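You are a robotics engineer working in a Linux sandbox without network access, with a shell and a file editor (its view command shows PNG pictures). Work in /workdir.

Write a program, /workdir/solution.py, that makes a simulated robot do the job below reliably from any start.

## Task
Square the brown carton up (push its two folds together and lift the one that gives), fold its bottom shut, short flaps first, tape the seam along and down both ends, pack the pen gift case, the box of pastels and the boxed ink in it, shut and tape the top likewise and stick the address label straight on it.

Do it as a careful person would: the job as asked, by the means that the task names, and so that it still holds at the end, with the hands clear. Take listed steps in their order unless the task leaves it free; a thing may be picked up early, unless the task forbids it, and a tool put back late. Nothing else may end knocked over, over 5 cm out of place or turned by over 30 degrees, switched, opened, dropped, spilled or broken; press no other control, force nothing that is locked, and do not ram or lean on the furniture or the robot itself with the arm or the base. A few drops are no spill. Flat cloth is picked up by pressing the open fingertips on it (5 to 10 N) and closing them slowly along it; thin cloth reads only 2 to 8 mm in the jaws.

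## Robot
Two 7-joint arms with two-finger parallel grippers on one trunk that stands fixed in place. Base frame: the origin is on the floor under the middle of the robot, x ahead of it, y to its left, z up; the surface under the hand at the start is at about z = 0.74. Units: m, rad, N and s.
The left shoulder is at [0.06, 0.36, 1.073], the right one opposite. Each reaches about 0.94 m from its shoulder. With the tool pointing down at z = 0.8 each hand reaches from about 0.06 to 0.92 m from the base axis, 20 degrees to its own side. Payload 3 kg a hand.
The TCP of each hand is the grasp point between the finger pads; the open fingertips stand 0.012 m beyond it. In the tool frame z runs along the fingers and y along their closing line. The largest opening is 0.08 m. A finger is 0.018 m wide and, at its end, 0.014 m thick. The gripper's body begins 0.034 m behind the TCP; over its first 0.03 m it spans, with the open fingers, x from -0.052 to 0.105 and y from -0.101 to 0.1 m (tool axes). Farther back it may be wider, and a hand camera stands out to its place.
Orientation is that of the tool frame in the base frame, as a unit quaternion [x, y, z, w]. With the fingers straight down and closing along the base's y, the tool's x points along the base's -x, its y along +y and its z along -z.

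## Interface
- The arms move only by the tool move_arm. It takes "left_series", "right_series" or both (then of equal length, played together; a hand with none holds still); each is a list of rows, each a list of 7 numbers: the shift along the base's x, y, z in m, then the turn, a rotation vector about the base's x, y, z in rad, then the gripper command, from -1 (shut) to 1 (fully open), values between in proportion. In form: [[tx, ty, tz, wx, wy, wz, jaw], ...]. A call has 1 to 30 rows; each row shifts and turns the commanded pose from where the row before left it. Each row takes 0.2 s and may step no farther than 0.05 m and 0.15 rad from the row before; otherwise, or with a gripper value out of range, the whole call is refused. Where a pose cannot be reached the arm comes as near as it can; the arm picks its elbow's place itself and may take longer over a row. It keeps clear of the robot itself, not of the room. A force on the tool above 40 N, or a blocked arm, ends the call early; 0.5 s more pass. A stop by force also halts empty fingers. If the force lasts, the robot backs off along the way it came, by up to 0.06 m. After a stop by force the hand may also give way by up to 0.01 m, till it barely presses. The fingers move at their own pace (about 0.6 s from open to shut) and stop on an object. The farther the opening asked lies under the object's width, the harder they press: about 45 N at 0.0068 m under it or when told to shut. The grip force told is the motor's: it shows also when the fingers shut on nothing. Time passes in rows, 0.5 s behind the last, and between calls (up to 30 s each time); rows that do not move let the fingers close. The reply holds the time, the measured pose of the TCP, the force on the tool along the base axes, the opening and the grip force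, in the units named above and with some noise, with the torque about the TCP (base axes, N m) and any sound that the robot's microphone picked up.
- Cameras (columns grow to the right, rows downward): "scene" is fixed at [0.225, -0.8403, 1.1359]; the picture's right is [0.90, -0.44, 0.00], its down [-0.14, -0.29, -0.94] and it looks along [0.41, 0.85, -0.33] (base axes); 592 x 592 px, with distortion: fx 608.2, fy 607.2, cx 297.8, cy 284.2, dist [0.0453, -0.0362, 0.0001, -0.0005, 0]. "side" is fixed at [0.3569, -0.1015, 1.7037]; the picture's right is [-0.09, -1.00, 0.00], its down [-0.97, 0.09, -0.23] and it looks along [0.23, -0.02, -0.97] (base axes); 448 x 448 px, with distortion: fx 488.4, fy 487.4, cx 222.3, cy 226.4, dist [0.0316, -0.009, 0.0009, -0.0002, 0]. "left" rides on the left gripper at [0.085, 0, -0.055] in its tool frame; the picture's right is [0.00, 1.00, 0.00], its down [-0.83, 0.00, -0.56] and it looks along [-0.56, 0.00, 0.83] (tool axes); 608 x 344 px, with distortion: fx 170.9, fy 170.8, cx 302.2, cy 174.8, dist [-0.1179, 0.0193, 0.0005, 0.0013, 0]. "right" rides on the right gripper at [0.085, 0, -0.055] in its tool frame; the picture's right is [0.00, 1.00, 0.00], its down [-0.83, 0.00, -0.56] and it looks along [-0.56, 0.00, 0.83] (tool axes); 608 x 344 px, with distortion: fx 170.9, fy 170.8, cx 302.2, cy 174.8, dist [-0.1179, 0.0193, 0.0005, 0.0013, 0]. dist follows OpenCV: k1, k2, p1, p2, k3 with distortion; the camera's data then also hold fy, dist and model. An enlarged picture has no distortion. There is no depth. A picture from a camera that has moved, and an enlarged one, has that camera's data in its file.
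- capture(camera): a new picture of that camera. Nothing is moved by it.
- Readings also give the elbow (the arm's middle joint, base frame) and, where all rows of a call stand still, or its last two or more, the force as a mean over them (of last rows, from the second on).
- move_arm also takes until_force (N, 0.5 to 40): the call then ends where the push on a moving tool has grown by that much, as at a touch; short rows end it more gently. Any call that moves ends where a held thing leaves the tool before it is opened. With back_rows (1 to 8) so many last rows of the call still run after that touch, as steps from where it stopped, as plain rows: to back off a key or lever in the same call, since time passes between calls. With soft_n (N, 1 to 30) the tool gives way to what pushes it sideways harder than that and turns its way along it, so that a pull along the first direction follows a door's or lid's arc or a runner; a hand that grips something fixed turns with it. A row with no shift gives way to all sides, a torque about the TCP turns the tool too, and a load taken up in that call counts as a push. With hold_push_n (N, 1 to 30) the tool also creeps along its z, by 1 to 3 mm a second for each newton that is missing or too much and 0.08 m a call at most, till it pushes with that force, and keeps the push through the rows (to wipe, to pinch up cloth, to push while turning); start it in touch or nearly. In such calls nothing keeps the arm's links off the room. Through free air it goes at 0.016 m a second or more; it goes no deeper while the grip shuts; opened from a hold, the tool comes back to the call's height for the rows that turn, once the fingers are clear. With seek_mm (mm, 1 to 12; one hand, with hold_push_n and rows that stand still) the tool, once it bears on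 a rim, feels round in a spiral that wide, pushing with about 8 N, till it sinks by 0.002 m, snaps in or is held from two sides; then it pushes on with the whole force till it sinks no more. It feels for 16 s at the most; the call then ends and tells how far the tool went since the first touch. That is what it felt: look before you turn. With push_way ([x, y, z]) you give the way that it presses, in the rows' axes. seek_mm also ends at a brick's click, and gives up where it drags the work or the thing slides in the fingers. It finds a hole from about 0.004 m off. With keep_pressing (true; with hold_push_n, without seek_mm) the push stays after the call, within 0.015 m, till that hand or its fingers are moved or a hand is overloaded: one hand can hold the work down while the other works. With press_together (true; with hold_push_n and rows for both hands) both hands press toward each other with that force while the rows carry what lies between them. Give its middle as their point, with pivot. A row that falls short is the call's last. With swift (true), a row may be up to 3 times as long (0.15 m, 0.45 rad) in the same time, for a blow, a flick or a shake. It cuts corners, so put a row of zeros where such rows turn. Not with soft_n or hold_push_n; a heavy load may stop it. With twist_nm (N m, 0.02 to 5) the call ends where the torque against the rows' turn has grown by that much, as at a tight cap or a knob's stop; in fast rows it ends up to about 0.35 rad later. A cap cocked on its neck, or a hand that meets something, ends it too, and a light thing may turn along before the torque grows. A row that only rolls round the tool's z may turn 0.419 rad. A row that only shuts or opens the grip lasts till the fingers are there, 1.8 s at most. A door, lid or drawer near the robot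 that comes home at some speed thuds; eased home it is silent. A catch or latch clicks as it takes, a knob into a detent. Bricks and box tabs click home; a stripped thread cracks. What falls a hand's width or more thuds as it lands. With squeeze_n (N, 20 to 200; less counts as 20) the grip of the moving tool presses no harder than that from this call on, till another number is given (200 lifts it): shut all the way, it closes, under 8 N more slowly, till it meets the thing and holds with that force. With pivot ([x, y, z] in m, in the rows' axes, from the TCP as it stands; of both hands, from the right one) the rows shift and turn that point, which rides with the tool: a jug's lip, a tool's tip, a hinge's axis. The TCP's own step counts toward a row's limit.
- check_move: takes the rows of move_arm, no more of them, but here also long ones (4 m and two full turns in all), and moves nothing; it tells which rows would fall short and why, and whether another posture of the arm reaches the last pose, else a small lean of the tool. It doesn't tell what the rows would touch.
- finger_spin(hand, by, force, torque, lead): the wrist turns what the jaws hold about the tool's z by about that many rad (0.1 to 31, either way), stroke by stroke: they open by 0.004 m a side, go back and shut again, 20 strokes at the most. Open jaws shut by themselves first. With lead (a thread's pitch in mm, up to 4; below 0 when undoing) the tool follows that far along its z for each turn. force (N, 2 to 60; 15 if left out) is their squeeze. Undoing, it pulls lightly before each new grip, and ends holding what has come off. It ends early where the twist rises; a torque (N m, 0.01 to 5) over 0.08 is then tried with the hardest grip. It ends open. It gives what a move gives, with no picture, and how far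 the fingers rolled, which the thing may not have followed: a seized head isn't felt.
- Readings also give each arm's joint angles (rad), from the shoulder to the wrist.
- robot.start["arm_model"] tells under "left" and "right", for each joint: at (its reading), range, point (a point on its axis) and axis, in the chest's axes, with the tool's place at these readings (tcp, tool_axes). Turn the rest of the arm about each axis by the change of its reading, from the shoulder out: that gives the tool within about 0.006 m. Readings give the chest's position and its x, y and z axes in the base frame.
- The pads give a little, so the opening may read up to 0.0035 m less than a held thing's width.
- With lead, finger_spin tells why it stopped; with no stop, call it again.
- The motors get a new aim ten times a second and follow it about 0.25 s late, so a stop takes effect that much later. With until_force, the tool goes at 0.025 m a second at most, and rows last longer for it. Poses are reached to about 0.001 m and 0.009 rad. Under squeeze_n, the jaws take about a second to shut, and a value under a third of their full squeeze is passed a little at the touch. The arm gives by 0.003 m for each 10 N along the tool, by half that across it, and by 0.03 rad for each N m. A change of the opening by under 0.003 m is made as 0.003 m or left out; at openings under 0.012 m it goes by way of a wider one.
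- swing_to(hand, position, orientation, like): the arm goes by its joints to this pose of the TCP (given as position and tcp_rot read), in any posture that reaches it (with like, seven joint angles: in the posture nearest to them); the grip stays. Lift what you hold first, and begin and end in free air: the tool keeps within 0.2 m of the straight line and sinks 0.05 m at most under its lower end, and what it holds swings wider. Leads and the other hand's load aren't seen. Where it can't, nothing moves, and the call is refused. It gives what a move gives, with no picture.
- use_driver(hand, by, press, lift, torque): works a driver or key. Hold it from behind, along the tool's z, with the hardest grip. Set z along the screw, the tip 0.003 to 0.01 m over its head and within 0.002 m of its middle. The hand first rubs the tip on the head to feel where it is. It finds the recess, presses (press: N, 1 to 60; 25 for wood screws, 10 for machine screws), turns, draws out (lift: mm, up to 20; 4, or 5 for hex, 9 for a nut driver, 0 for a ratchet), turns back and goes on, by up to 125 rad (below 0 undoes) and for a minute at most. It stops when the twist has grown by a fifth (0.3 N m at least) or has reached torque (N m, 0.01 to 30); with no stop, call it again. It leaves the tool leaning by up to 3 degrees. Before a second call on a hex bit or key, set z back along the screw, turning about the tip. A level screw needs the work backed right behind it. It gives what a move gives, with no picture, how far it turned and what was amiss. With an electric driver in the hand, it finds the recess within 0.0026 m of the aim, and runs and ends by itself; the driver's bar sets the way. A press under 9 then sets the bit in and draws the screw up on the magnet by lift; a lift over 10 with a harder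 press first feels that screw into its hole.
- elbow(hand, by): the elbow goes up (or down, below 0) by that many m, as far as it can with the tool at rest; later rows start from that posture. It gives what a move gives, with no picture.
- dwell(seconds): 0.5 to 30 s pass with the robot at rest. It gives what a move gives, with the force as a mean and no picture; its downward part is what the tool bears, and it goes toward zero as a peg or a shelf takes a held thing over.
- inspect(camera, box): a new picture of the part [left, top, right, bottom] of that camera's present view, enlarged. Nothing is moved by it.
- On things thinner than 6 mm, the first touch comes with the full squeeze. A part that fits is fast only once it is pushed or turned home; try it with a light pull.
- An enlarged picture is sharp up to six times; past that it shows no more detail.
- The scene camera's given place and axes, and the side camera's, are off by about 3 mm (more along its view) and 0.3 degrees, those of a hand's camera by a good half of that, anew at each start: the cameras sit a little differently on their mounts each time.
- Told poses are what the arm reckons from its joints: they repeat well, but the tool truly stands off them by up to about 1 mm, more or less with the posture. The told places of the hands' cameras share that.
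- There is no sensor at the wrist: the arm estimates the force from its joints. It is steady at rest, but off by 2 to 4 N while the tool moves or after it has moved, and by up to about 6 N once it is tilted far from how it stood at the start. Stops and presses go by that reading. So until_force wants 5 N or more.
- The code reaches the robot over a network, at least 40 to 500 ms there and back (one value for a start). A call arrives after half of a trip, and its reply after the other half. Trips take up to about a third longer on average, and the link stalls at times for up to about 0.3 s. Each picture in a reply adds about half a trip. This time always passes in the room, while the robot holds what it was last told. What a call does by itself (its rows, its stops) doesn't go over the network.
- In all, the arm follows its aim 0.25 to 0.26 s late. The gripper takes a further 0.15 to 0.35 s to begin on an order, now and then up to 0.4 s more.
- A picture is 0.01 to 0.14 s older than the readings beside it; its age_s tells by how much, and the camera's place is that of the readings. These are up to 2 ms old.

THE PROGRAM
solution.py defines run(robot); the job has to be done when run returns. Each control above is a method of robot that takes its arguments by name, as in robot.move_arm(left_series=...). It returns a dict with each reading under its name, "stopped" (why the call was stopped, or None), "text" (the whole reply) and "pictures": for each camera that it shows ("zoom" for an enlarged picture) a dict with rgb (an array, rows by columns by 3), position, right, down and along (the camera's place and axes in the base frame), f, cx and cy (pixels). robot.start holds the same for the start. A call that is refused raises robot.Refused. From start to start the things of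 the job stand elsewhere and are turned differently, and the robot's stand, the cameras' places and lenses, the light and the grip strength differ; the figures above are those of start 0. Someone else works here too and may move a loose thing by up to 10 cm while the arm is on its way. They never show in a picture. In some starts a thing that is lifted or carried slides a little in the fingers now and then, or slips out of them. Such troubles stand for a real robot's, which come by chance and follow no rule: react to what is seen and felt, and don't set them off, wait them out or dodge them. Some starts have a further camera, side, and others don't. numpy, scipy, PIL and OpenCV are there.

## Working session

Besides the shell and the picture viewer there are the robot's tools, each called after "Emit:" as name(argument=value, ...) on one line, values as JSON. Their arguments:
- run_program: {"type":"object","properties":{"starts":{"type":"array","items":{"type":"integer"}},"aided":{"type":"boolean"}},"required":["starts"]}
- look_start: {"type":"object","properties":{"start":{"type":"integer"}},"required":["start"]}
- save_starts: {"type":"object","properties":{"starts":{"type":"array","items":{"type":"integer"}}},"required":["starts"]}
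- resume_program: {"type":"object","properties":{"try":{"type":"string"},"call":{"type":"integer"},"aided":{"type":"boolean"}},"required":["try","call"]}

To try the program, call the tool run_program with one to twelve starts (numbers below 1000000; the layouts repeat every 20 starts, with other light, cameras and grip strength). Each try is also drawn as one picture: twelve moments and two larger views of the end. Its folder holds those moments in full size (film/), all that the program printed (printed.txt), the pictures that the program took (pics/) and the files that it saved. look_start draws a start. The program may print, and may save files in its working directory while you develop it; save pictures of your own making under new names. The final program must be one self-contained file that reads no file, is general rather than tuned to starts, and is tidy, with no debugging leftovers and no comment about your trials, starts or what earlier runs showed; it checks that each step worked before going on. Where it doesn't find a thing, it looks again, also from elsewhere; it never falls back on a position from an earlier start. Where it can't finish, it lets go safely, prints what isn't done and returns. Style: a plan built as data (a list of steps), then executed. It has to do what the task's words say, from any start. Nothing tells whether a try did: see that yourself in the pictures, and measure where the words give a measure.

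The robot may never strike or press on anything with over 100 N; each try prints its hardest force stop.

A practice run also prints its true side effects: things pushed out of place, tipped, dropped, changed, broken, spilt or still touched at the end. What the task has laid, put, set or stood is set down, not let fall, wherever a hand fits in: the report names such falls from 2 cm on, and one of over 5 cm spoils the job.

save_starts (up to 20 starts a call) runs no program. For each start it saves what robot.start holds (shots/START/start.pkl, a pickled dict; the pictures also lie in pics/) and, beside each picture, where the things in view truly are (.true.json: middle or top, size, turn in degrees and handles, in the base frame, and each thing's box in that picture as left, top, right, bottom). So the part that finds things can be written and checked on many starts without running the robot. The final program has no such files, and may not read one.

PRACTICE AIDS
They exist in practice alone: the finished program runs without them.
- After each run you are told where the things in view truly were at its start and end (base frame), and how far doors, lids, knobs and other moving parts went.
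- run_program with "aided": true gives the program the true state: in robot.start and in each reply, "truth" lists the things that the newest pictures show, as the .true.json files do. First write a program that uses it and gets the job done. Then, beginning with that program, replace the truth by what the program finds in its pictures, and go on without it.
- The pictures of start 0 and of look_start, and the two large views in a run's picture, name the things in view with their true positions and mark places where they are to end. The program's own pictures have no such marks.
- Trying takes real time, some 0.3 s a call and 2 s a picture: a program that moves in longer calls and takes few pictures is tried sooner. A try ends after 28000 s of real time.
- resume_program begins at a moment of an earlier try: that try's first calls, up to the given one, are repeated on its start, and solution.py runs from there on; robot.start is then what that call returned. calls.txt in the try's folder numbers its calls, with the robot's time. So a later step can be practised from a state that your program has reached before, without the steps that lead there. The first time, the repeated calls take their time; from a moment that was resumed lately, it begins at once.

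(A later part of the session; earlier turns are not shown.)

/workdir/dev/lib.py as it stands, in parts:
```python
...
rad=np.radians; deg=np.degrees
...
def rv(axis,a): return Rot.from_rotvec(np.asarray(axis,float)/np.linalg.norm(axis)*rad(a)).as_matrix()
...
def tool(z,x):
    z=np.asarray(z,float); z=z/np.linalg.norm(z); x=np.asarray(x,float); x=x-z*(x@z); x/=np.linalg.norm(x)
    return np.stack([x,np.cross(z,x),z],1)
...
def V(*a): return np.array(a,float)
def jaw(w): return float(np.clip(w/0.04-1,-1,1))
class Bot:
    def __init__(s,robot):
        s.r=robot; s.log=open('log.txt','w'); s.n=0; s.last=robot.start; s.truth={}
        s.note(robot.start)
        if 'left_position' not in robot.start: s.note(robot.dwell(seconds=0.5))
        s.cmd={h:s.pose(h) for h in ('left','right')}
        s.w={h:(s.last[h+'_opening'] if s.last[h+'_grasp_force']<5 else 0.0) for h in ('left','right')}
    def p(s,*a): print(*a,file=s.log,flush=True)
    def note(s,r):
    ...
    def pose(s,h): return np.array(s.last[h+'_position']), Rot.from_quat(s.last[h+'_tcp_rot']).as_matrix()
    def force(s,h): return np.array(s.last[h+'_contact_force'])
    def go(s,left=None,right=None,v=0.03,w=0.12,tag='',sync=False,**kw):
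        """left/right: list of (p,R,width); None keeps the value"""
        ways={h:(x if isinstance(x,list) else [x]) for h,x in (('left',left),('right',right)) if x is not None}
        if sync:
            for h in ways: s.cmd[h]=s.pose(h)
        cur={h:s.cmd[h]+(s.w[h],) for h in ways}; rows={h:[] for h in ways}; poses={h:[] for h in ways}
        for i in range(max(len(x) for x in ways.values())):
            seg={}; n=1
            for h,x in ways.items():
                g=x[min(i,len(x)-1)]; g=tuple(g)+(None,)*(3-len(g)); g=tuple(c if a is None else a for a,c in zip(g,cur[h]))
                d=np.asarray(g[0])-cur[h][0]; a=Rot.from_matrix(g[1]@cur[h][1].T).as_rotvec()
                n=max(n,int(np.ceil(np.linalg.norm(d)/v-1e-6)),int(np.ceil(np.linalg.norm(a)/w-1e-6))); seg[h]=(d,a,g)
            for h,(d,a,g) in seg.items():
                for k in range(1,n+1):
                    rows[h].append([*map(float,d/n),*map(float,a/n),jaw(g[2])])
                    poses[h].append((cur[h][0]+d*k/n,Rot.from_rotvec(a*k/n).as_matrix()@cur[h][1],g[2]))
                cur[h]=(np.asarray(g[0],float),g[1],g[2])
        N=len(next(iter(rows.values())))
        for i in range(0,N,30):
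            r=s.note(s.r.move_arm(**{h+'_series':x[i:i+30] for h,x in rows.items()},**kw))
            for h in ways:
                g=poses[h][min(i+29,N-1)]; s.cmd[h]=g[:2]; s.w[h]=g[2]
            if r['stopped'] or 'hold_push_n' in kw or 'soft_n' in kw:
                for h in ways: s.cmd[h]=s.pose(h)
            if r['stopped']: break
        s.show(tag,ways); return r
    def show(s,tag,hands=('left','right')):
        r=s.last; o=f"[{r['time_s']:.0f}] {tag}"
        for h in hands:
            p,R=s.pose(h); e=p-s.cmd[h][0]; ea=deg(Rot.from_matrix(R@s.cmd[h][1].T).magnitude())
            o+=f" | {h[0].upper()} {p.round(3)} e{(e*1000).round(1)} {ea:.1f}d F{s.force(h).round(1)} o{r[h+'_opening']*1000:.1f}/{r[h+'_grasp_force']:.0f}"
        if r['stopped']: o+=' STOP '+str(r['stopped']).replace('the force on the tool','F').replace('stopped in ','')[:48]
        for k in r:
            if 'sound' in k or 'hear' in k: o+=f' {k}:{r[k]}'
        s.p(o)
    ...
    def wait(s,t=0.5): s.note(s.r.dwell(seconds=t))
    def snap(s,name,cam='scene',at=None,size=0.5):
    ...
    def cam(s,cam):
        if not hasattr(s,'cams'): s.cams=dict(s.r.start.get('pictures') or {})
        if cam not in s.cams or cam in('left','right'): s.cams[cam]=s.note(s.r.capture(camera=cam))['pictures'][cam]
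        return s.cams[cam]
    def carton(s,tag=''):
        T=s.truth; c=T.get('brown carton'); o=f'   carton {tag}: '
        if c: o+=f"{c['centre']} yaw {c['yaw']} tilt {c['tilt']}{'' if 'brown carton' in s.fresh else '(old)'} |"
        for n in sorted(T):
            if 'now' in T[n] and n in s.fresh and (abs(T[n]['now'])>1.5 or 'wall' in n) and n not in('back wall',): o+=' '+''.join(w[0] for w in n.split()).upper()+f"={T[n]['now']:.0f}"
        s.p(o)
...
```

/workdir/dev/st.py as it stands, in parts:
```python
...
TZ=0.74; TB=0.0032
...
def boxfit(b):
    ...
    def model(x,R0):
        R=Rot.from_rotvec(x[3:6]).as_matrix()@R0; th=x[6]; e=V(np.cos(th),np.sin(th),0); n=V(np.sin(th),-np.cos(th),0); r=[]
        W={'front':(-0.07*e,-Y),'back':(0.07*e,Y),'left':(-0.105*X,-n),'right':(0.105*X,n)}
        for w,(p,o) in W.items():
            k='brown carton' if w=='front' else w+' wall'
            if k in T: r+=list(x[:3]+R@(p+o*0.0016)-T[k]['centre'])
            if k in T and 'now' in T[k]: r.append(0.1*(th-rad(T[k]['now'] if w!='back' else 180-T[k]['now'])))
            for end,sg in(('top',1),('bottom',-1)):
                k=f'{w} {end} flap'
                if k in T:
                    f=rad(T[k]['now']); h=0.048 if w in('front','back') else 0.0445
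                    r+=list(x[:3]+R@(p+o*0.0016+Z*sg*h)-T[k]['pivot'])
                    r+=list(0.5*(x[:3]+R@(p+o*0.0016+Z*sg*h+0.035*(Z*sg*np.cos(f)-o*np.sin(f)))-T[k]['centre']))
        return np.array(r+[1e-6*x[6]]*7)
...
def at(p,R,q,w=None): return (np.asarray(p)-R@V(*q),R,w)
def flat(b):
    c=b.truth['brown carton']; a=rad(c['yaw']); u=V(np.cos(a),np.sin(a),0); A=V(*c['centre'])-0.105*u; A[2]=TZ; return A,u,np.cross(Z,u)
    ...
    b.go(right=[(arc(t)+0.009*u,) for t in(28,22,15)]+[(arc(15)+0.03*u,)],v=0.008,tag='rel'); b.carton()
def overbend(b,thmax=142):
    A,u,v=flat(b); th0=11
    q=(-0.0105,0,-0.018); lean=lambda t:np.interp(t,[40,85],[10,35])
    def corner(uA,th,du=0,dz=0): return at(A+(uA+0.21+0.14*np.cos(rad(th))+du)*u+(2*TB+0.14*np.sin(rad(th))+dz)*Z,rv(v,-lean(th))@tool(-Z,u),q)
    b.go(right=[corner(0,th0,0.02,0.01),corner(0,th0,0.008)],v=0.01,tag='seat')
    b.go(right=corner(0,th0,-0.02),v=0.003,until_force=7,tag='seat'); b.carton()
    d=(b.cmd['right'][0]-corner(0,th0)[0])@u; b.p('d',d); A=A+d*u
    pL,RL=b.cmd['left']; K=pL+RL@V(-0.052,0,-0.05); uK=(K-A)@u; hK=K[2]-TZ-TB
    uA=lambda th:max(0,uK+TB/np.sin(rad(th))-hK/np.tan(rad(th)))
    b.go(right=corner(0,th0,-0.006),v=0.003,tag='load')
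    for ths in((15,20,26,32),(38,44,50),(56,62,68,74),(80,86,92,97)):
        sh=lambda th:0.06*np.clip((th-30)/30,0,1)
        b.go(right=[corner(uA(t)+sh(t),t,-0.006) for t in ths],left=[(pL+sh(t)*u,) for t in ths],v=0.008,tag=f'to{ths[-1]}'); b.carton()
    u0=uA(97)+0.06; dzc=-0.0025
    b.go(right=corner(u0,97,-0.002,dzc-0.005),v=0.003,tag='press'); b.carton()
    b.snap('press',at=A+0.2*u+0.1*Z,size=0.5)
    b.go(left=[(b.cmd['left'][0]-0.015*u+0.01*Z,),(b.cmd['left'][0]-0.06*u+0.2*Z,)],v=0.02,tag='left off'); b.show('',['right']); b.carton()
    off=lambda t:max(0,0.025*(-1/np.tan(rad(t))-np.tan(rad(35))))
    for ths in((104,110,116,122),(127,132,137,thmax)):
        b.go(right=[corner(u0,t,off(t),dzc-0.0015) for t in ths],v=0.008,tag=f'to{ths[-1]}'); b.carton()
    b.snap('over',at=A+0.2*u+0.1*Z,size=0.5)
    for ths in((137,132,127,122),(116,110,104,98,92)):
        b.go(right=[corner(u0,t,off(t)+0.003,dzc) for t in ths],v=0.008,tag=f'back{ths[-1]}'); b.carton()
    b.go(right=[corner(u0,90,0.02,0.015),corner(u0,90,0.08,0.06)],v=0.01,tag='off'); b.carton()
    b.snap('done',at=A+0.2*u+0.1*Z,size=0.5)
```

```bash
cd /workdir; dev/see 3 0.7
```

```text
/workdir/runs/022_start15
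[33] seat | R [ 0.46  -0.556  0.757] e[ 0.6 -0.4 -0. ] 0.3d F[-1.3  0.3  0.3] o49.9/0
[35] seat | R [ 0.459 -0.545  0.758] e[0. 0. 0.] 0.0d F[ 0.  -1.  -0.7] o49.9/0 STOP row 6 (right hand): F changed by as much as was 
   carton : [0.46, -0.29, 0.742] yaw -90.0 tilt 0 | LW=12 RW=12
d -0.0025939542873059107
[36] load | R [ 0.459 -0.543  0.757] e[ 0.3 -3.3 -0.4] 0.5d F[-1.  -9.   1.5] o50.1/0
[39] to32 | L [ 0.464 -0.175  0.754] e[1.5 5.6 0.1] 0.5d F[0.7 9.9 0.6] o49.9/0 | R [ 0.459 -0.527  0.805] e[ 0.1 -2.6  0.1] 0.4d F[-0.7 -6.2  1.2] o49.9/0
   carton : [0.461, -0.291, 0.742] yaw -90.0 tilt 0 | LW=33 RW=33
[40] to50 | L [ 0.464 -0.181  0.754] e[0. 0. 0.] 0.0d F[ 0.5  2.5 -1.5] o49.9/0 | R [ 0.459 -0.531  0.813] e[0. 0. 0.] 0.0d F[ 0.1 -0.5 -0.4] o49.9/0 STOP row 3 (left hand): F passed its limit at 40 N (t
   carton : [0.461, -0.297, 0.744] yaw -90.0 tilt 1 | LW=34 RW=34
[42] to74 | L [ 0.466 -0.198  0.753] e[0. 0. 0.] 0.0d F[-0.3  3.2 -0.4] o49.9/0 | R [ 0.46  -0.535  0.831] e[0. 0. 0.] 0.0d F[-0.4 -2.1  0.4] o49.9/0 STOP row 5 (left hand): F passed its limit at 40 N (t
   carton : [0.462, -0.315, 0.742] yaw -90.0 tilt 0 | LW=44 RW=44
[45] to97 | L [ 0.463 -0.235  0.754] e[0.9 0.9 0.5] 1.1d F[-1.5  7.   1.8] o49.9/0 | R [ 0.459 -0.498  0.878] e[ 0.3 -0.8  1.5] 0.3d F[ 0.9 -4.9  4.8] o49.9/0
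   carton : [0.461, -0.399, 0.742] yaw -90.0 tilt 0 | LW=100 RW=100
[46] press | R [ 0.46  -0.499  0.876] e[1.  2.1 6.9] 0.9d F[-3.1 -1.2 19.6] o49.9/0
   carton : [0.461, -0.4, 0.742] yaw -90.0 tilt 0 | LW=100 RW=100
[50] left off | L [ 0.462 -0.177  0.953] e[-0.2 -0.5 -0.5] 0.1d F[-0.1  0.4 -1.8] o49.9/0
[50]  | R [ 0.46  -0.498  0.875] e[1.5 2.9 5.9] 1.2d F[-1.9  2.9 15.4] o49.9/0
   carton : [0.461, -0.4, 0.742] yaw -90.0 tilt 0 | LW=101 RW=101
[52] to122 | R [ 0.46  -0.445  0.854] e[0.5 1.5 1.4] 0.6d F[0.4 0.7 2.9] o49.9/0
   carton : [0.461, -0.4, 0.742] yaw -90.0 tilt 0 | LW=125 RW=125
[55] to142 | R [ 0.462 -0.427  0.837] e[0. 0. 0.] 0.0d F[-1.   1.5  3.1] o49.9/0 STOP row 8 (right hand): F passed its limit at 58 N (
   carton : [0.461, -0.395, 0.742] yaw -90.0 tilt 0 | LW=135 RW=135
[58] back122 | R [ 0.459 -0.45   0.853] e[ 0.2 -1.2 -0.7] 0.5d F[0.3 0.2 1.6] o49.9/0
   carton : [0.459, -0.403, 0.742] yaw -90.0 tilt 0 | LW=126 RW=126
[61] back92 | R [ 0.459 -0.519  0.878] e[ 0.4 -0.9  2.8] 0.6d F[-2.2  2.2  9.7] o49.9/0
   carton : [0.459, -0.403, 0.742] yaw -90.0 tilt 0 | LW=96 RW=96
[64] off | R [ 0.459 -0.601  0.937] e[-0.2 -0.9 -1. ] 0.7d F[-1.   1.7  0. ] o49.9/0
   carton : [0.459, -0.403, 0.742] yaw -90.0 tilt 0 | LW=86 RW=86
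   box M[ 0.459 -0.399  0.841] a[-0.   -0.99  0.16] b[-0.01 -0.16 -0.99] th60.8 4e-02
```

View /workdir/tmp/v.png

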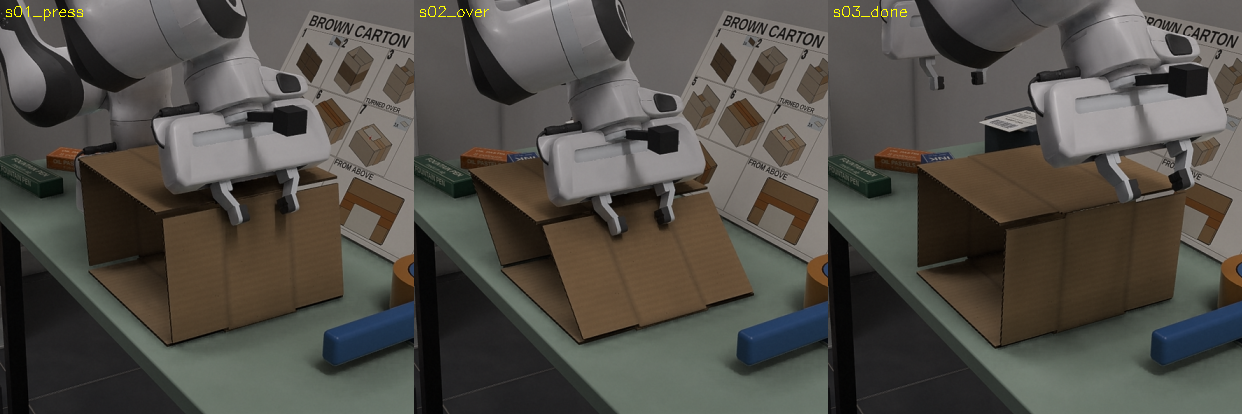

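```bash
cd /workdir; python3 - <<'EOF'
s=open('dev/st.py').read()
s=s.replace("(('top',1),('bottom',-1))","(('top',-1),('bottom',1))")
i=s.index('def overbend')
s=s[:i]+'''def overbend(b,thmax=147):
    A,u,v=flat(b); th0=11
    q=(-0.0105,0,-0.018); lean=lambda t:np.interp(t,[40,85],[10,35]); RR=lambda l:rv(v,-l)@tool(-Z,u)
    Cf=lambda uA,th:A+(uA+0.21+0.14*np.cos(rad(th)))*u+(2*TB+0.14*np.sin(rad(th)))*Z
    def corner(uA,th,du=0,dz=0): return at(Cf(uA,th)+du*u+dz*Z,RR(lean(th)),q)
    b.go(right=[corner(0,th0,0.02,0.01),corner(0,th0,0.008)],v=0.01,tag='seat')
    b.go(right=corner(0,th0,-0.02),v=0.003,until_force=7,tag='seat'); b.carton()
    d=(b.cmd['right'][0]-corner(0,th0)[0])@u; b.p('d',d); A=A+d*u
    pL,RL=b.cmd['left']; pL=pL+0.004*Z; K=pL+RL@V(-0.052,0,-0.05); uK=(K-A)@u; hK=K[2]-TZ-TB
    uA=lambda th:max(0,uK+TB/np.sin(rad(th))-hK/np.tan(rad(th)))
    b.go(right=corner(0,th0,-0.006),v=0.003,tag='load')
    sh=lambda th:0.04*np.clip((th-44)/30,0,1)
    for ths in((15,20,26,32),(38,44,50),(56,62,68,74),(80,86,92,97)):
        b.go(right=[corner(uA(t)+sh(t),t,-0.005) for t in ths],left=[(pL+sh(t)*u-np.interp(t,[32,44],[0.004,0])*Z,) for t in ths],v=0.008,tag=f'to{ths[-1]}'); b.carton()
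    u0=uA(97)+sh(97); KQ=(-0.052,0,-0.05)
    k=b.cmd['right'][0]+b.cmd['right'][1]@V(*KQ)-Cf(u0,97); b.p('k',k@u,k[2])
    def cube(th,dz): return at(Cf(u0,th)+(k@u+0.003)*u+dz*Z,RR(np.interp(th,[104,135],[35,56])),KQ)
    b.go(right=cube(97,-0.005),v=0.003,tag='press'); b.carton()
    b.go(left=[(b.cmd['left'][0]-0.015*u+0.01*Z,),(b.cmd['left'][0]-0.04*u+0.12*Z,),(b.cmd['left'][0]-0.2*u+0.2*Z,)],v=0.02,tag='left off'); b.show('',['right']); b.carton()
    for ths in((104,110,116,122),(127,132,137,142,thmax)):
        b.go(right=[cube(t,np.interp(t,[97,115],[-0.005,-0.001])) for t in ths],v=0.008,w=0.06,tag=f'to{ths[-1]}'); b.carton()
    b.snap('over',at=A+0.2*u+0.1*Z,size=0.5)
    for ths in((142,137,132,127,122),(116,110,104,98,92)):
        b.go(right=[(cube(t,0.0)[0]+(cube(t,0)[1]-RR(56))@V(*KQ),) for t in ths],v=0.008,tag=f'back{ths[-1]}'); b.carton()
    b.go(right=[(b.cmd['right'][0]+0.02*Z,),(b.cmd['right'][0]+0.08*Z+0.1*u,RR(0))],v=0.01,tag='off'); b.carton()
TQ=(-0.0075,0,0.0105)
def wallpose(P,n,d,t=40,w=0.05):
    R=tool(-(n*np.cos(rad(t))+d*np.sin(rad(t))),n*np.sin(rad(t))-d*np.cos(rad(t))); return at(P,R,TQ,w)
def gauge(b):
    B=boxfit(b); u=B.a*np.sign(-B.a[1]); M=B.M.copy(); M[2]=TZ
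    def P(g,up=0): return dict(left=wallpose(M-(0.1082+g)*u+(0.13+up)*Z,-u,Z,45),right=wallpose(M+(0.1082+g)*u+(0.045+up)*Z,u,Z,45))
    b.go(**P(0.05,0.12),tag='gauge'); b.go(**P(0.025),v=0.02); b.go(**P(0.0),v=0.003,tag='gauged'); b.carton()
    b.go(**P(0.02),v=0.01); b.go(**P(0.04,0.08)); b.carton()
def flip(b,phi,off,sgn=-1):
    """quarter turn about the long axis; sgn -1: the near side goes up"""
    B=boxfit(b); u=B.a*np.sign(-B.a[1]); u[2]=0; u/=np.linalg.norm(u); v=np.cross(Z,u); M=B.M
    half=lambda w:max(abs(w@B.b)*0.0732,0)+(0.118 if w@B.c<0 or not b.shut else 0.052)*abs(w@B.c)
    d0=rv(u,-sgn*phi)@Z
    def P(g,ang=0,M1=M):
        Q=rv(u,sgn*ang); return {h:wallpose(M1+Q@(off[0]*v+off[1]*Z)+s*(0.1082+g)*u,s*u,Q@d0) for h,s in(('left',-1),('right',1))}
    b.go(**P(0.03,0,M+0.08*Z),tag='near'); b.go(**P(0.012),v=0.02)
    b.go(**P(-0.01),v=0.002,until_force=6,tag='clamp')
    g=np.mean([(b.cmd[h][0]-P(0)[h][0])@u*s for h,s in(('left',-1),('right',1))]); b.p('g',g); g-=0.003
    b.go(**P(g),v=0.002,tag='hold'); b.carton()
    b.snap('clamp',at=M+0.05*Z,size=0.6)
    def lift(ang):
        Q=rv(u,sgn*ang); dn=Q.T@(-Z); return V(M[0],M[1],TZ+half(dn))
    ways=[P(g,0,M+0.012*Z)]+[P(g,a,lift(a)+0.012*Z) for a in np.arange(6,91,6)]
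    b.go(left=[x['left'] for x in ways],right=[x['right'] for x in ways],v=0.02,w=0.11,tag='turn'); b.carton(); boxfit(b)
    b.go(**P(g,90,lift(90)+0.0005*Z),v=0.004,tag='down'); b.carton()
    b.snap('down',at=M+0.05*Z,size=0.6)
    b.go(**P(0.02,90,lift(90)),v=0.005,tag='open'); b.go(**P(0.05,90,lift(90)+0.1*Z),tag='up'); b.carton(); boxfit(b)
'''
open('dev/st.py','w').write(s)
EOF
cat > solution.py <<'EOF'
import sys; sys.path.insert(0,'/workdir/dev')
from st import *
def run(robot):
    b=Bot(robot); b.cam('scene'); b.shut=False
    overbend(b); gauge(b); flip(b,45,(0,0.02))
EOF
```

```text
(no output)
```

Emit:
resume_program(try="021_start15", call=13, aided=true)

```text
start 15: the program ran to its end; ended at 102 s after 31 calls; force stops 4, the hardest at 75 N; side effects: none; picture: runs/023_start15/film.png
truly, at the start (base frame, m): brown carton middle [0.477, -0.254, 0.742], turned -92.0 degrees; pen gift case middle [0.391, 0.054, 0.753], turned -81.0 degrees; brown carton inside top [0.435, -0.253, 0.813], turned -92.0 degrees; box of pastels middle [0.493, 0.088, 0.752], turned -50.0 degrees; boxed ink middle [0.499, -0.033, 0.766], turned 167.0 degrees; address label middle [0.676, 0.021, 0.815], turned -76.0 degrees; brown carton back top flap middle [0.555, -0.398, 0.751], turned to 0.0 degrees (shut 90.0, open 0.0); brown carton right top flap middle [0.55, -0.432, 0.744], turned to -0.0 degrees (shut 90.0, open 0.0); brown carton back wall middle [0.471, -0.394, 0.751], turned to 178.0 degrees (shut 90.0, open 0.0); brown carton right wall middle [0.47, -0.429, 0.744], turned to 2.0 degrees (shut 90.0, open 0.0); blue tape gun middle [0.609, -0.6, 0.769], turned 2.0 degrees; label feeder middle [0.702, 0.027, 0.777], turned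 -76.0 degrees; brown carton back bottom flap middle [0.388, -0.391, 0.751], turned to 0.0 degrees (shut 90.0, open 0.0); brown carton right bottom flap middle [0.39, -0.426, 0.744], turned to -0.0 degrees (shut 90.0, open 0.0); brown carton front top flap middle [0.561, -0.258, 0.742], turned to 0.0 degrees (shut 90.0, open 0.0); carton leaflet middle [0.791, -0.285, 0.873], turned -90.0 degrees
truly, at the end (base frame, m): brown carton middle [0.472, -0.289, 0.742], turned -94.0 degrees; pen gift case middle [0.391, 0.054, 0.753], turned -81.0 degrees; brown carton inside top [0.43, -0.286, 0.813], turned -94.0 degrees; box of pastels middle [0.493, 0.088, 0.752], turned -50.0 degrees; boxed ink middle [0.499, -0.033, 0.766], turned 167.0 degrees; address label middle [0.676, 0.021, 0.815], turned -76.0 degrees; brown carton left wall middle [0.475, -0.254, 0.751], turned to 4.6 degrees (shut 90.0, open 0.0); brown carton right wall middle [0.459, -0.464, 0.747], turned to 4.6 degrees (shut 90.0, open 0.0); brown carton back wall middle [0.462, -0.428, 0.757], turned to 175.4 degrees (shut 90.0, open 0.0); brown carton right top flap middle [0.539, -0.469, 0.747], turned to 0.0 degrees (shut 90.0, open 0.0); brown carton left top flap middle [0.554, -0.259, 0.751], turned to -0.0 degrees (shut 90.0, open 0.0); brown carton back top flap middle [0.546, -0.434, 0.757], turned to -0.0 degrees (shut 90.0, open 0.0); brown carton left bottom flap middle [0.395, -0.248, 0.751], turned to 0.4 degrees (shut 90.0, open 0.0); brown carton right bottom flap middle [0.38, -0.458, 0.747], turned to -0.1 degrees (shut 90.0, open 0.0); brown carton back bottom flap middle [0.378, -0.422, 0.756], turned to 0.5 degrees (shut 90.0, open 0.0); brown carton front top flap middle [0.556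, -0.295, 0.742], turned to 0.1 degrees (shut 90.0, open 0.0)
truly, parts that move: brown carton back top flap turns from 90 (shut) to 0 (open) degrees: 0 at the start, 0 to 0 on the way, -0 at the end; brown carton right top flap turns from 90 (shut) to 0 (open) degrees: -0 at the start, -0 to -0 on the way, 0 at the end; brown carton back wall turns from 90 (shut) to 0 (open) degrees: 178 at the start, 103.6 to 178 on the way, 175.4 at the end; brown carton right wall turns from 90 (shut) to 0 (open) degrees: 2 at the start, 2 to 76.5 on the way, 4.6 at the end; brown carton back bottom flap turns from 90 (shut) to 0 (open) degrees: 0 at the start, 0 to 0.5 on the way, 0.5 at the end; brown carton right bottom flap turns from 90 (shut) to 0 (open) degrees: -0 at the start, -0.1 to -0 on the way, -0.1 at the end; brown carton front top flap turns from 90 (shut) to 0 (open) degrees: 0 at the start, 0 to 0.1 on the way, 0.1 at the end; brown carton left wall turns from 90 (shut) to 0 (open) degrees: 11.8 at the start, 3 to 76.5 on the way, 4.6 at the end
```

```bash
cd /workdir; dev/see 3 0.7
```

```text
/workdir/runs/023_start15
[33] seat | R [ 0.46  -0.556  0.757] e[ 0.6 -0.4 -0. ] 0.3d F[-1.3  0.3  0.3] o49.9/0
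[35] seat | R [ 0.459 -0.545  0.758] e[0. 0. 0.] 0.0d F[ 0.3 -0.8 -0.5] o49.9/0 STOP row 6 (right hand): F changed by as much as was 
   carton : [0.46, -0.29, 0.742] yaw -90.0 tilt 0 | LW=12 RW=12
d -0.0025939542873059107
[36] load | R [ 0.459 -0.543  0.758] e[-0.2 -3.7  0.3] 0.4d F[-0.5 -7.1  1.4] o49.9/0
[39] to32 | L [ 0.463 -0.172  0.753] e[ 0.9  4.3 -0.2] 0.3d F[0.  6.9 0.5] o49.9/0 | R [ 0.459 -0.524  0.805] e[-0.2 -2.8 -0.1] 0.4d F[-0.4 -5.6  1.2] o49.9/0
   carton : [0.46, -0.288, 0.742] yaw -90.0 tilt 0 | LW=33 RW=33
[41] to50 | L [ 0.463 -0.18   0.755] e[ 0.9  4.6 -2.2] 0.4d F[ 0.2  6.2 -2. ] o49.9/0 | R [ 0.459 -0.505  0.84 ] e[ 0.2 -2.9  0.7] 0.5d F[ 1.2 -4.5  2.8] o49.9/0
   carton : [0.46, -0.297, 0.743] yaw -90.0 tilt 1 | LW=52 RW=52
[43] to74 | L [ 0.465 -0.211  0.759] e[2.6 5.1 1.9] 1.2d F[ 1.  10.8  3.6] o49.9/0 | R [ 0.458 -0.508  0.87 ] e[-0.7 -3.7 -0.6] 0.6d F[-0.6 -7.9  0.5] o50.1/0
   carton : [0.461, -0.335, 0.743] yaw -91.0 tilt 1 | LW=68 RW=68
[45] to97 | L [ 0.466 -0.207  0.76 ] e[3.4 9.5 2.9] 2.7d F[-3.1 25.8  7.6] o49.9/0 | R [ 0.458 -0.487  0.882] e[-0.7 -7.8  5. ] 0.7d F[ -0.3 -20.   16.9] o50.1/0
   carton : [0.461, -0.337, 0.742] yaw -91.0 tilt 0 | LW=76 RW=76
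k -0.05734925580122663 0.0024094433086793154
[46] press | R [ 0.459 -0.492  0.879] e[0. 0. 0.] 0.0d F[-0.9 -4.4  1.5] o50.1/0 STOP row 3 (right hand): F passed its limit at 45 N (
   carton : [0.462, -0.334, 0.742] yaw -91.0 tilt 0 | LW=73 RW=73
[51] left off | L [ 0.467 -0.008  0.96 ] e[4.3 8.8 2.6] 2.6d F[ 1.9  0.9 -1.5] o49.9/0
[51]  | R [ 0.459 -0.49   0.88 ] e[0.2 2.3 0.5] 0.3d F[-0.5  1.4  0.3] o49.9/0
   carton : [0.462, -0.306, 0.742] yaw -91.0 tilt 0 | LW=28 RW=28
[54] to122 | R [ 0.459 -0.422  0.87 ] e[0.  3.2 1.8] 0.2d F[ 0.8 -0.1  0.3] o49.9/0
   carton : [0.462, -0.306, 0.742] yaw -91.0 tilt 0 | LW=28 RW=28
[56] to147 | R [ 0.459 -0.378  0.838] e[-0.2  2.8  1.6] 0.1d F[ 0.4 -0.5  0.2] o49.9/0
   carton : [0.462, -0.306, 0.742] yaw -91.0 tilt 0 | LW=28 RW=28
[60] back122 | R [ 0.459 -0.422  0.881] e[0.2 2.1 0.8] 0.2d F[0.8 0.7 0.7] o49.9/0
   carton : [0.462, -0.306, 0.742] yaw -91.0 tilt 0 | LW=28 RW=28
[63] back92 | R [ 0.459 -0.49   0.903] e[0.3 3.  1.1] 0.2d F[-1.2  1.5  0.2] o49.9/0
   carton : [0.462, -0.306, 0.742] yaw -91.0 tilt 0 | LW=28 RW=28
[66] off | R [ 0.459 -0.59   0.982] e[-0.2  3.5  1. ] 0.4d F[-0.3  1.4 -0.1] o49.9/0
   carton : [0.462, -0.306, 0.742] yaw -91.0 tilt 0 | LW=28 RW=28
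   box M[ 0.462 -0.368  0.777] a[-0.01 -1.   -0.  ] b[ 0. -0.  1.] th28.1 8e-07
[69] gauge | L [ 0.467 -0.188  0.995] e[3.7 9.2 3.1] 2.3d F[-0.7 -0.9 -1.4] o49.9/0 | R [ 0.46  -0.535  0.909] e[0.1 3.6 2.1] 0.5d F[-0.5  1.6 -1.5] o49.9/0
[71]  | L [ 0.468 -0.21   0.893] e[0. 0. 0.] 0.0d F[-1.5  0.6 -1.9] o49.9/0 | R [ 0.46  -0.516  0.807] e[0. 0. 0.] 0.0d F[-1.4  0.9  0.2] o49.9/0 STOP row 7 (right hand): F passed its limit at 54 N (
[75] gauged | L [ 0.463 -0.247  0.872] e[-0.3 -0.1 -0. ] 0.3d F[-0.6  1.6 -2.4] o49.9/0 | R [ 0.463 -0.496  0.798] e[ 2.8 -7.4 10.8] 5.3d F[-0.6 -7.7 26.5] o49.9/0
   carton : [0.467, -0.291, 0.742] yaw -92.0 tilt 0 | LW=14 RW=14
[77]  | L [ 0.463 -0.227  0.872] e[ 0.1 -0.3 -0.5] 0.2d F[-1.1  0.6 -2.4] o49.9/0 | R [ 0.463 -0.51   0.798] e[ 3.4 -0.7 10.7] 5.2d F[-1.1  5.5 29.4] o49.9/0
[79]  | L [ 0.464 -0.208  0.951] e[ 0.7 -0.5 -0.9] 0.2d F[-0.1 -0.5 -1. ] o49.9/0 | R [ 0.459 -0.528  0.868] e[-0.4  0.4  1.1] 0.4d F[-1.   1.4 -0.8] o49.9/0
   carton : [0.467, -0.291, 0.742] yaw -92.0 tilt 0 | LW=14 RW=14
   box M[ 0.465 -0.359  0.761] a[-0.04 -1.   -0.  ] b[-0. -0.  1.] th14.4 1e-06
[84] near | L [ 0.47  -0.208  0.862] e[ 0.9 -0.6 -0.2] 0.2d F[-0.3 -0.2 -0.8] o49.9/0 | R [ 0.458 -0.509  0.862] e[-1.   0.9  0.4] 0.7d F[-0.2  1.8 -3.6] o49.9/0
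[86]  | L [ 0.47  -0.22   0.804] e[0. 0. 0.] 0.0d F[-2.5  1.9  5.2] o49.9/0 | R [ 0.459 -0.498  0.804] e[0. 0. 0.] 0.0d F[-2.1  0.1  1. ] o49.9/0 STOP row 5 (left hand): F passed its limit at 75 N (t
[87] clamp | L [ 0.47  -0.221  0.804] e[0. 0. 0.] 0.0d F[-2.5 -0.1  0.5] o49.9/0 | R [ 0.46  -0.497  0.805] e[0. 0. 0.] 0.0d F[0.5 0.6 1. ] o49.9/0 STOP row 2 (left hand): F changed by as much as was a
g 0.017286701399766097
[90] hold | L [ 0.471 -0.222  0.8  ] e[0. 0. 0.] 0.0d F[-1.6  2.1  1.2] o49.9/0 | R [ 0.46  -0.498  0.797] e[0. 0. 0.] 0.0d F[-1.2  1.2  0.1] o49.9/0 STOP row 10 (right hand): F passed its limit at 43 N 
   carton : [0.472, -0.289, 0.742] yaw -94.0 tilt 0 | LW=3 RW=3
[96] turn | L [ 0.49  -0.225  0.872] e[ 0.2 -0.7  0.9] 0.2d F[ 0.3 -0.2 -0.2] o49.9/0 | R [ 0.48  -0.494  0.869] e[-0.4  0.8 -1.3] 1.3d F[-0.7  2.3 -3.1] o49.9/0
   carton : [0.472, -0.289, 0.742] yaw -94.0 tilt 0 | LW=5 RW=5
   box M[ 0.467 -0.359  0.749] a[-0.07 -1.   -0.  ] b[-0. -0.  1.] th4.8 2e-06
[98] down | L [ 0.489 -0.225  0.86 ] e[-0.9 -1.   1.2] 0.3d F[ 1.3 -0.4 -1.6] o49.9/0 | R [ 0.48  -0.494  0.858] e[-0.2  0.3 -1. ] 1.4d F[ 0.   1.3 -2.2] o49.9/0
   carton : [0.472, -0.289, 0.742] yaw -94.0 tilt 0 | LW=5 RW=5
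[100] open | L [ 0.49  -0.219  0.86 ] e[-0.3 -0.4  1.3] 0.3d F[-0.8 -1.4 -1.6] o49.9/0 | R [ 0.48  -0.5    0.858] e[-0.5  0.5 -1. ] 1.3d F[ 0.4  2.3 -2.2] o49.9/0
[102] up | L [ 0.49  -0.188  0.959] e[-0.9  0.3 -0.1] 0.3d F[ 0.  -0.3 -3.2] o49.9/0 | R [ 0.479 -0.529  0.958] e[-0.3  0.9 -0.6] 1.3d F[ 1.2  1.2 -3. ] o49.9/0
   carton : [0.472, -0.289, 0.742] yaw -94.0 tilt 0 | LW=5 RW=5
   box M[ 0.467 -0.359  0.749] a[-0.07 -1.   -0.  ] b[-0. -0.  1.] th4.8 2e-06
```

View /workdir/tmp/v.png

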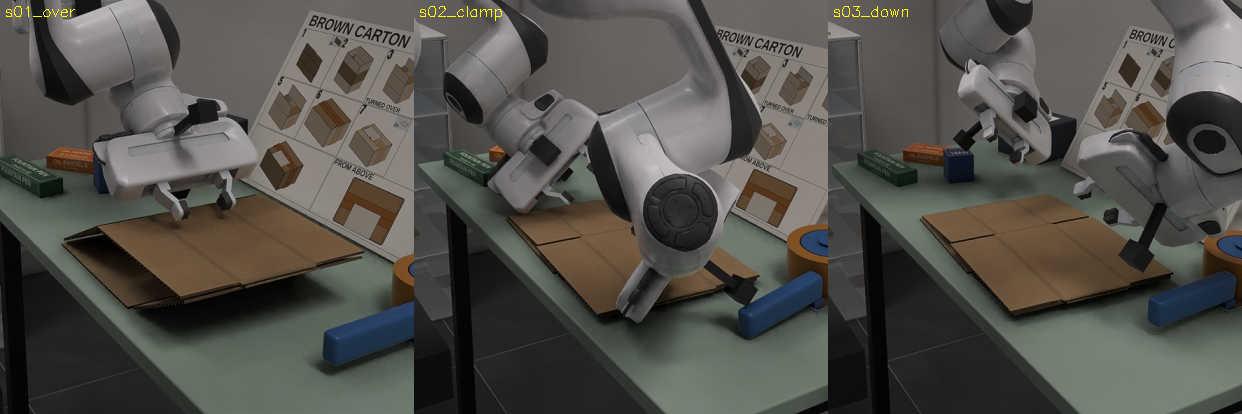

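```bash
cd /workdir; python3 - <<'EOF'
s=open('dev/lib.py').read()
s=s.replace("        s.show(tag,ways); return r\n","        s.show(tag,ways)\n        if r['stopped'] and 'limit' in r['stopped']: raise Abort\n        return r\n")
s=s.replace("class Bot:","class Abort(Exception): pass\nclass Bot:")
s=s.replace("        if sync:\n            for h in ways: s.cmd[h]=s.pose(h)","        for h in ways:\n            if sync: s.cmd[h]=s.pose(h)")
s=s.replace("o+=f\" | {h[0].upper()} {p.round(3)} e{(e*1000).round(1)} {ea:.1f}d F{s.force(h).round(1)} o{r[h+'_opening']*1000:.1f}/{r[h+'_grasp_force']:.0f}\"",
 "I=lambda a:','.join(str(int(round(x))) for x in a); o+=f\" |{h[0].upper()} {I(p*1000)} e{I(e*1000)} {ea:.0f}d F{I(s.force(h))}\"+(f\" o{r[h+'_opening']*1000:.1f}/{r[h+'_grasp_force']:.0f}\" if r[h+'_grasp_force']>4 else '')")
open('dev/lib.py','w').write(s)
s=open('dev/st.py').read()
i=s.index("    pL,RL=b.cmd['left']; pL=pL+0.004*Z"); j=s.index("    k=b.cmd['right'][0]+")
s=s[:i]+'''    pL,RL=b.cmd['left']; LQ=(-0.008,0,0.009); tipL=pL+RL@V(*LQ)
    b.go(right=corner(0,th0,-0.006),v=0.003,tag='load')
    sh=lambda t:np.interp(t,[44,64],[0,0.11])
    left=lambda t:at(tipL+sh(t)*u+np.interp(t,[32,44,60,76],[0,0.003,0.004,0.012])*Z,rv(v,-np.interp(t,[44,60,76],[9,14,34]))@tool(-Z,-u),LQ)
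    for ths in((15,20,26,32),(38,44,50),(56,60,64,70),(76,81,86)):
        b.go(right=[corner(sh(t),t,-0.005) for t in ths],left=[left(t) for t in ths],v=0.01,tag=f'to{ths[-1]}'); b.carton()
    u0=sh(86); KQ=(-0.052,0,-0.05)
'''+s[j:]
s=s.replace("-Cf(u0,97); b.p","-Cf(u0,86); b.p").replace("cube(97,-0.005),v=0.003,tag='press'","cube(86,-0.005),v=0.003,tag='press'").replace("for ths in((104,110,116,122),(127","for ths in((92,98,104),(110,116,122),(127")
s=s.replace("    def P(g,up=0): return dict(left=wallpose(M-","    if abs(B.th-90)>20: raise Abort\n    def P(g,up=0): return dict(left=wallpose(M-")
s=s.replace("b.go(**P(0.025),v=0.02); b.go(**P(0.0)","b.go(**P(0.025),v=0.012); b.go(**P(0.0)").replace("b.go(**P(0.012),v=0.02)","b.go(**P(0.012),v=0.01)")
s+='''
def guard(f):
    def run(robot):
        b=Bot(robot); b.cam('scene'); b.shut=False
        try: f(b)
        except Abort: b.p('ABORT'); b.snap('abort',at=V(0.5,-0.3,0.85),size=0.7)
    return run
'''
open('dev/st.py','w').write(s)
EOF
cat > solution.py <<'EOF'
import sys; sys.path.insert(0,'/workdir/dev')
from st import *
@guard
def run(b):
    overbend(b); gauge(b); flip(b,45,(0,0.02))
EOF
```

```text
(no output)
```

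Emit:
resume_program(try="021_start15", call=13, aided=true)

```text
start 15: the program ran to its end; ended at 61 s after 14 calls; force stops 1, the hardest at 46 N; side effects: parcel back is still touched; picture: runs/024_start15/film.png
truly, at the start (base frame, m): brown carton middle [0.477, -0.254, 0.742], turned -92.0 degrees; pen gift case middle [0.391, 0.054, 0.753], turned -81.0 degrees; brown carton inside top [0.435, -0.253, 0.813], turned -92.0 degrees; box of pastels middle [0.493, 0.088, 0.752], turned -50.0 degrees; boxed ink middle [0.499, -0.033, 0.766], turned 167.0 degrees; address label middle [0.676, 0.021, 0.815], turned -76.0 degrees; brown carton back top flap middle [0.555, -0.398, 0.751], turned to 0.0 degrees (shut 90.0, open 0.0); brown carton right top flap middle [0.55, -0.432, 0.744], turned to -0.0 degrees (shut 90.0, open 0.0); brown carton back wall middle [0.471, -0.394, 0.751], turned to 178.0 degrees (shut 90.0, open 0.0); brown carton right wall middle [0.47, -0.429, 0.744], turned to 2.0 degrees (shut 90.0, open 0.0); blue tape gun middle [0.609, -0.6, 0.769], turned 2.0 degrees; label feeder middle [0.702, 0.027, 0.777], turned -76.0 degrees; brown carton back bottom flap middle [0.388, -0.391, 0.751], turned to 0.0 degrees (shut 90.0, open 0.0); brown carton right bottom flap middle [0.39, -0.426, 0.744], turned to -0.0 degrees (shut 90.0, open 0.0); brown carton front top flap middle [0.561, -0.258, 0.742], turned to 0.0 degrees (shut 90.0, open 0.0); carton leaflet middle [0.791, -0.285, 0.873], turned -90.0 degrees
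truly, at the end (base frame, m): brown carton middle [0.464, -0.388, 0.742], turned -90.0 degrees; pen gift case middle [0.391, 0.054, 0.753], turned -81.0 degrees; brown carton inside top [0.421, -0.389, 0.813], turned -90.0 degrees; box of pastels middle [0.493, 0.088, 0.752], turned -50.0 degrees; boxed ink middle [0.499, -0.033, 0.766], turned 167.0 degrees; address label middle [0.676, 0.021, 0.815], turned -76.0 degrees; brown carton right wall middle [0.464, -0.445, 0.794], turned to 135.0 degrees (shut 90.0, open 0.0); brown carton right bottom flap middle [0.384, -0.445, 0.794], turned to -0.0 degrees (shut 90.0, open 0.0); brown carton right top flap middle [0.544, -0.445, 0.794], turned to -0.0 degrees (shut 90.0, open 0.0); brown carton back wall middle [0.463, -0.289, 0.844], turned to 45.0 degrees (shut 90.0, open 0.0); brown carton front bottom flap middle [0.38, -0.389, 0.742], turned to 0.1 degrees (shut 90.0, open 0.0); brown carton front top flap middle [0.547, -0.388, 0.742], turned to 0.1 degrees (shut 90.0, open 0.0); brown carton back bottom flap middle [0.379, -0.289, 0.844], turned to 0.0 degrees (shut 90.0, open 0.0); brown carton back top flap middle [0.547, -0.289, 0.844], turned to 0.0 degrees (shut 90.0, open 0.0); brown carton left wall middle [0.463, -0.233, 0.792], turned to 135.0 degrees (shut 90.0, open 0.0); brown carton left bottom flap middle [0.383, -0.233, 0.792], turned to 0.0 degrees (shut 90.0, open 0.0)
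truly, parts that move: brown carton back top flap turns from 90 (shut) to 0 (open) degrees: 0 at the start, 0 to 0 on the way, 0 at the end; brown carton right top flap turns from 90 (shut) to 0 (open) degrees: -0 at the start, -0 to -0 on the way, -0 at the end; brown carton back wall turns from 90 (shut) to 0 (open) degrees: 178 at the start, 45 to 178 on the way, 45 at the end; brown carton right wall turns from 90 (shut) to 0 (open) degrees: 2 at the start, 2 to 135 on the way, 135 at the end; brown carton back bottom flap turns from 90 (shut) to 0 (open) degrees: 0 at the start, 0 to 0 on the way, 0 at the end; brown carton right bottom flap turns from 90 (shut) to 0 (open) degrees: -0 at the start, -0 to -0 on the way, -0 at the end; brown carton front top flap turns from 90 (shut) to 0 (open) degrees: 0 at the start, 0 to 0.1 on the way, 0.1 at the end; brown carton left wall turns from 90 (shut) to 0 (open) degrees: 11.8 at the start, 10.9 to 135 on the way, 135 at the end
```

```bash
cd /workdir; dev/see 3 0.7
```

```text
/workdir/runs/024_start15
[33] seat |R 459,-556,758 e0,0,0 0d F-1,0,0
[35] seat |R 459,-545,758 e0,0,0 0d F0,0,-1 STOP row 6 (right hand): F changed by as much as was 
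   carton : [0.46, -0.29, 0.742] yaw -90.0 tilt 0 | LW=12 RW=12
d -0.0025939542873059107
[36] load |R 459,-543,757 e0,-4,-1 0d F-1,-8,1
[39] to32 |L 464,-172,753 e1,4,0 0d F0,7,0 |R 459,-525,804 e0,-3,0 0d F-2,-7,2
   carton : [0.461, -0.288, 0.742] yaw -90.0 tilt 0 | LW=32 RW=32
[41] to50 |L 464,-203,754 e2,6,-3 1d F0,9,-2 |R 459,-529,840 e0,-2,1 1d F0,-6,4
   carton : [0.461, -0.321, 0.742] yaw -90.0 tilt 0 | LW=51 RW=51
[44] to70 |L 464,-280,758 e1,4,-1 0d F-1,6,-2 |R 459,-566,868 e0,-2,1 0d F-2,-4,5
   carton : [0.461, -0.399, 0.746] yaw -90.0 tilt 3 | LW=74 RW=74
[46] to86 |L 464,-279,759 e1,5,-2 1d F1,8,-5 |R 460,-530,880 e1,-2,3 2d F-1,-5,10
   carton : [0.461, -0.403, 0.748] yaw -90.0 tilt 3 | LW=93 RW=93
k -0.05734925580122663 0.0024094433086793154
[48] press |R 460,-532,876 e1,-1,6 2d F-2,-5,23
   carton : [0.461, -0.403, 0.743] yaw -90.0 tilt 0 | LW=89 RW=89
[53] left off |L 463,-83,961 e1,1,1 0d F0,0,-1
[53]  |R 460,-530,876 e1,1,6 2d F-2,0,22
   carton : [0.461, -0.403, 0.742] yaw -90.0 tilt 0 | LW=89 RW=89
[55] to104 |R 460,-486,871 e1,2,3 1d F-1,3,12
   carton : [0.461, -0.403, 0.742] yaw -90.0 tilt 0 | LW=108 RW=108
[57] to122 |R 459,-448,868 e0,0,0 1d F1,1,1
   carton : [0.461, -0.403, 0.742] yaw -90.0 tilt 0 | LW=125 RW=125
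[60] to147 |R 462,-414,858 e0,0,0 0d F1,1,7 STOP row 10 (right hand): F passed its limit at 46 N 
ABORT
```

View /workdir/tmp/v.png

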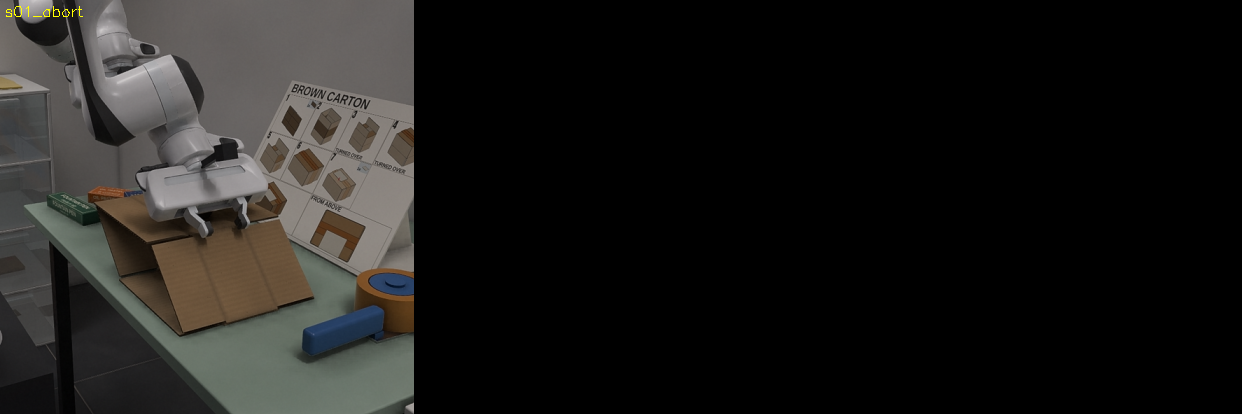

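```bash
cd /workdir; tail -5 runs/024_start15/calls.txt; python3 - <<'EOF'
s=open('dev/st.py').read()
i=s.index("    for ths in((92,98,104)"); j=s.index("TQ=(")
s=s[:i]+'''    for ths in((92,98,104),(110,116,122)):
        b.go(right=[cube(t,np.interp(t,[97,115],[-0.005,-0.001])) for t in ths],v=0.008,w=0.06,tag=f'to{ths[-1]}'); b.carton()
    stop(b,u)
def stop(b,u,hold=0):
    e=lambda t:0.14*(np.cos(rad(t))*u+np.sin(rad(t))*Z)
    p=b.cmd['right'][0]-e(125)
    b.go(right=[(p+e(t),) for t in(130,135,140,145)],v=0.003,until_force=10,tag='stop'); b.carton()
    if hold: b.wait(hold)
    p=b.cmd['right'][0]-e(135); b.p('cube z',(b.cmd['right'][0]+b.cmd['right'][1]@V(-0.052,0,-0.05))[2]-TZ-2*TB-0.099)
    for ths in((130,124,118),(112,106,100),(95,90)):
        b.go(right=[(p+e(t)-0.001*Z,) for t in ths],v=0.008,tag=f'back{ths[-1]}'); b.carton()
    b.go(right=(b.cmd['right'][0]+0.01*Z,),v=0.003,tag='lift'); b.carton()
    b.go(right=[(b.cmd['right'][0]+0.02*Z+0.01*u,),(b.cmd['right'][0]+0.08*Z+0.1*u,tool(-Z,u))],v=0.02,tag='off'); b.carton()
'''+s[j:]
open('dev/st.py','w').write(s)
EOF
cat > solution.py <<'EOF'
import sys; sys.path.insert(0,'/workdir/dev')
from st import *
@guard
def run(b):
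    stop(b,-Y,5); flip(b,45,(0,0.02))
EOF
```

```text
23 52.8 s move_arm
24 54.9 s move_arm
25 57.0 s move_arm
26 60.0 s move_arm
27 60.4 s inspect
```

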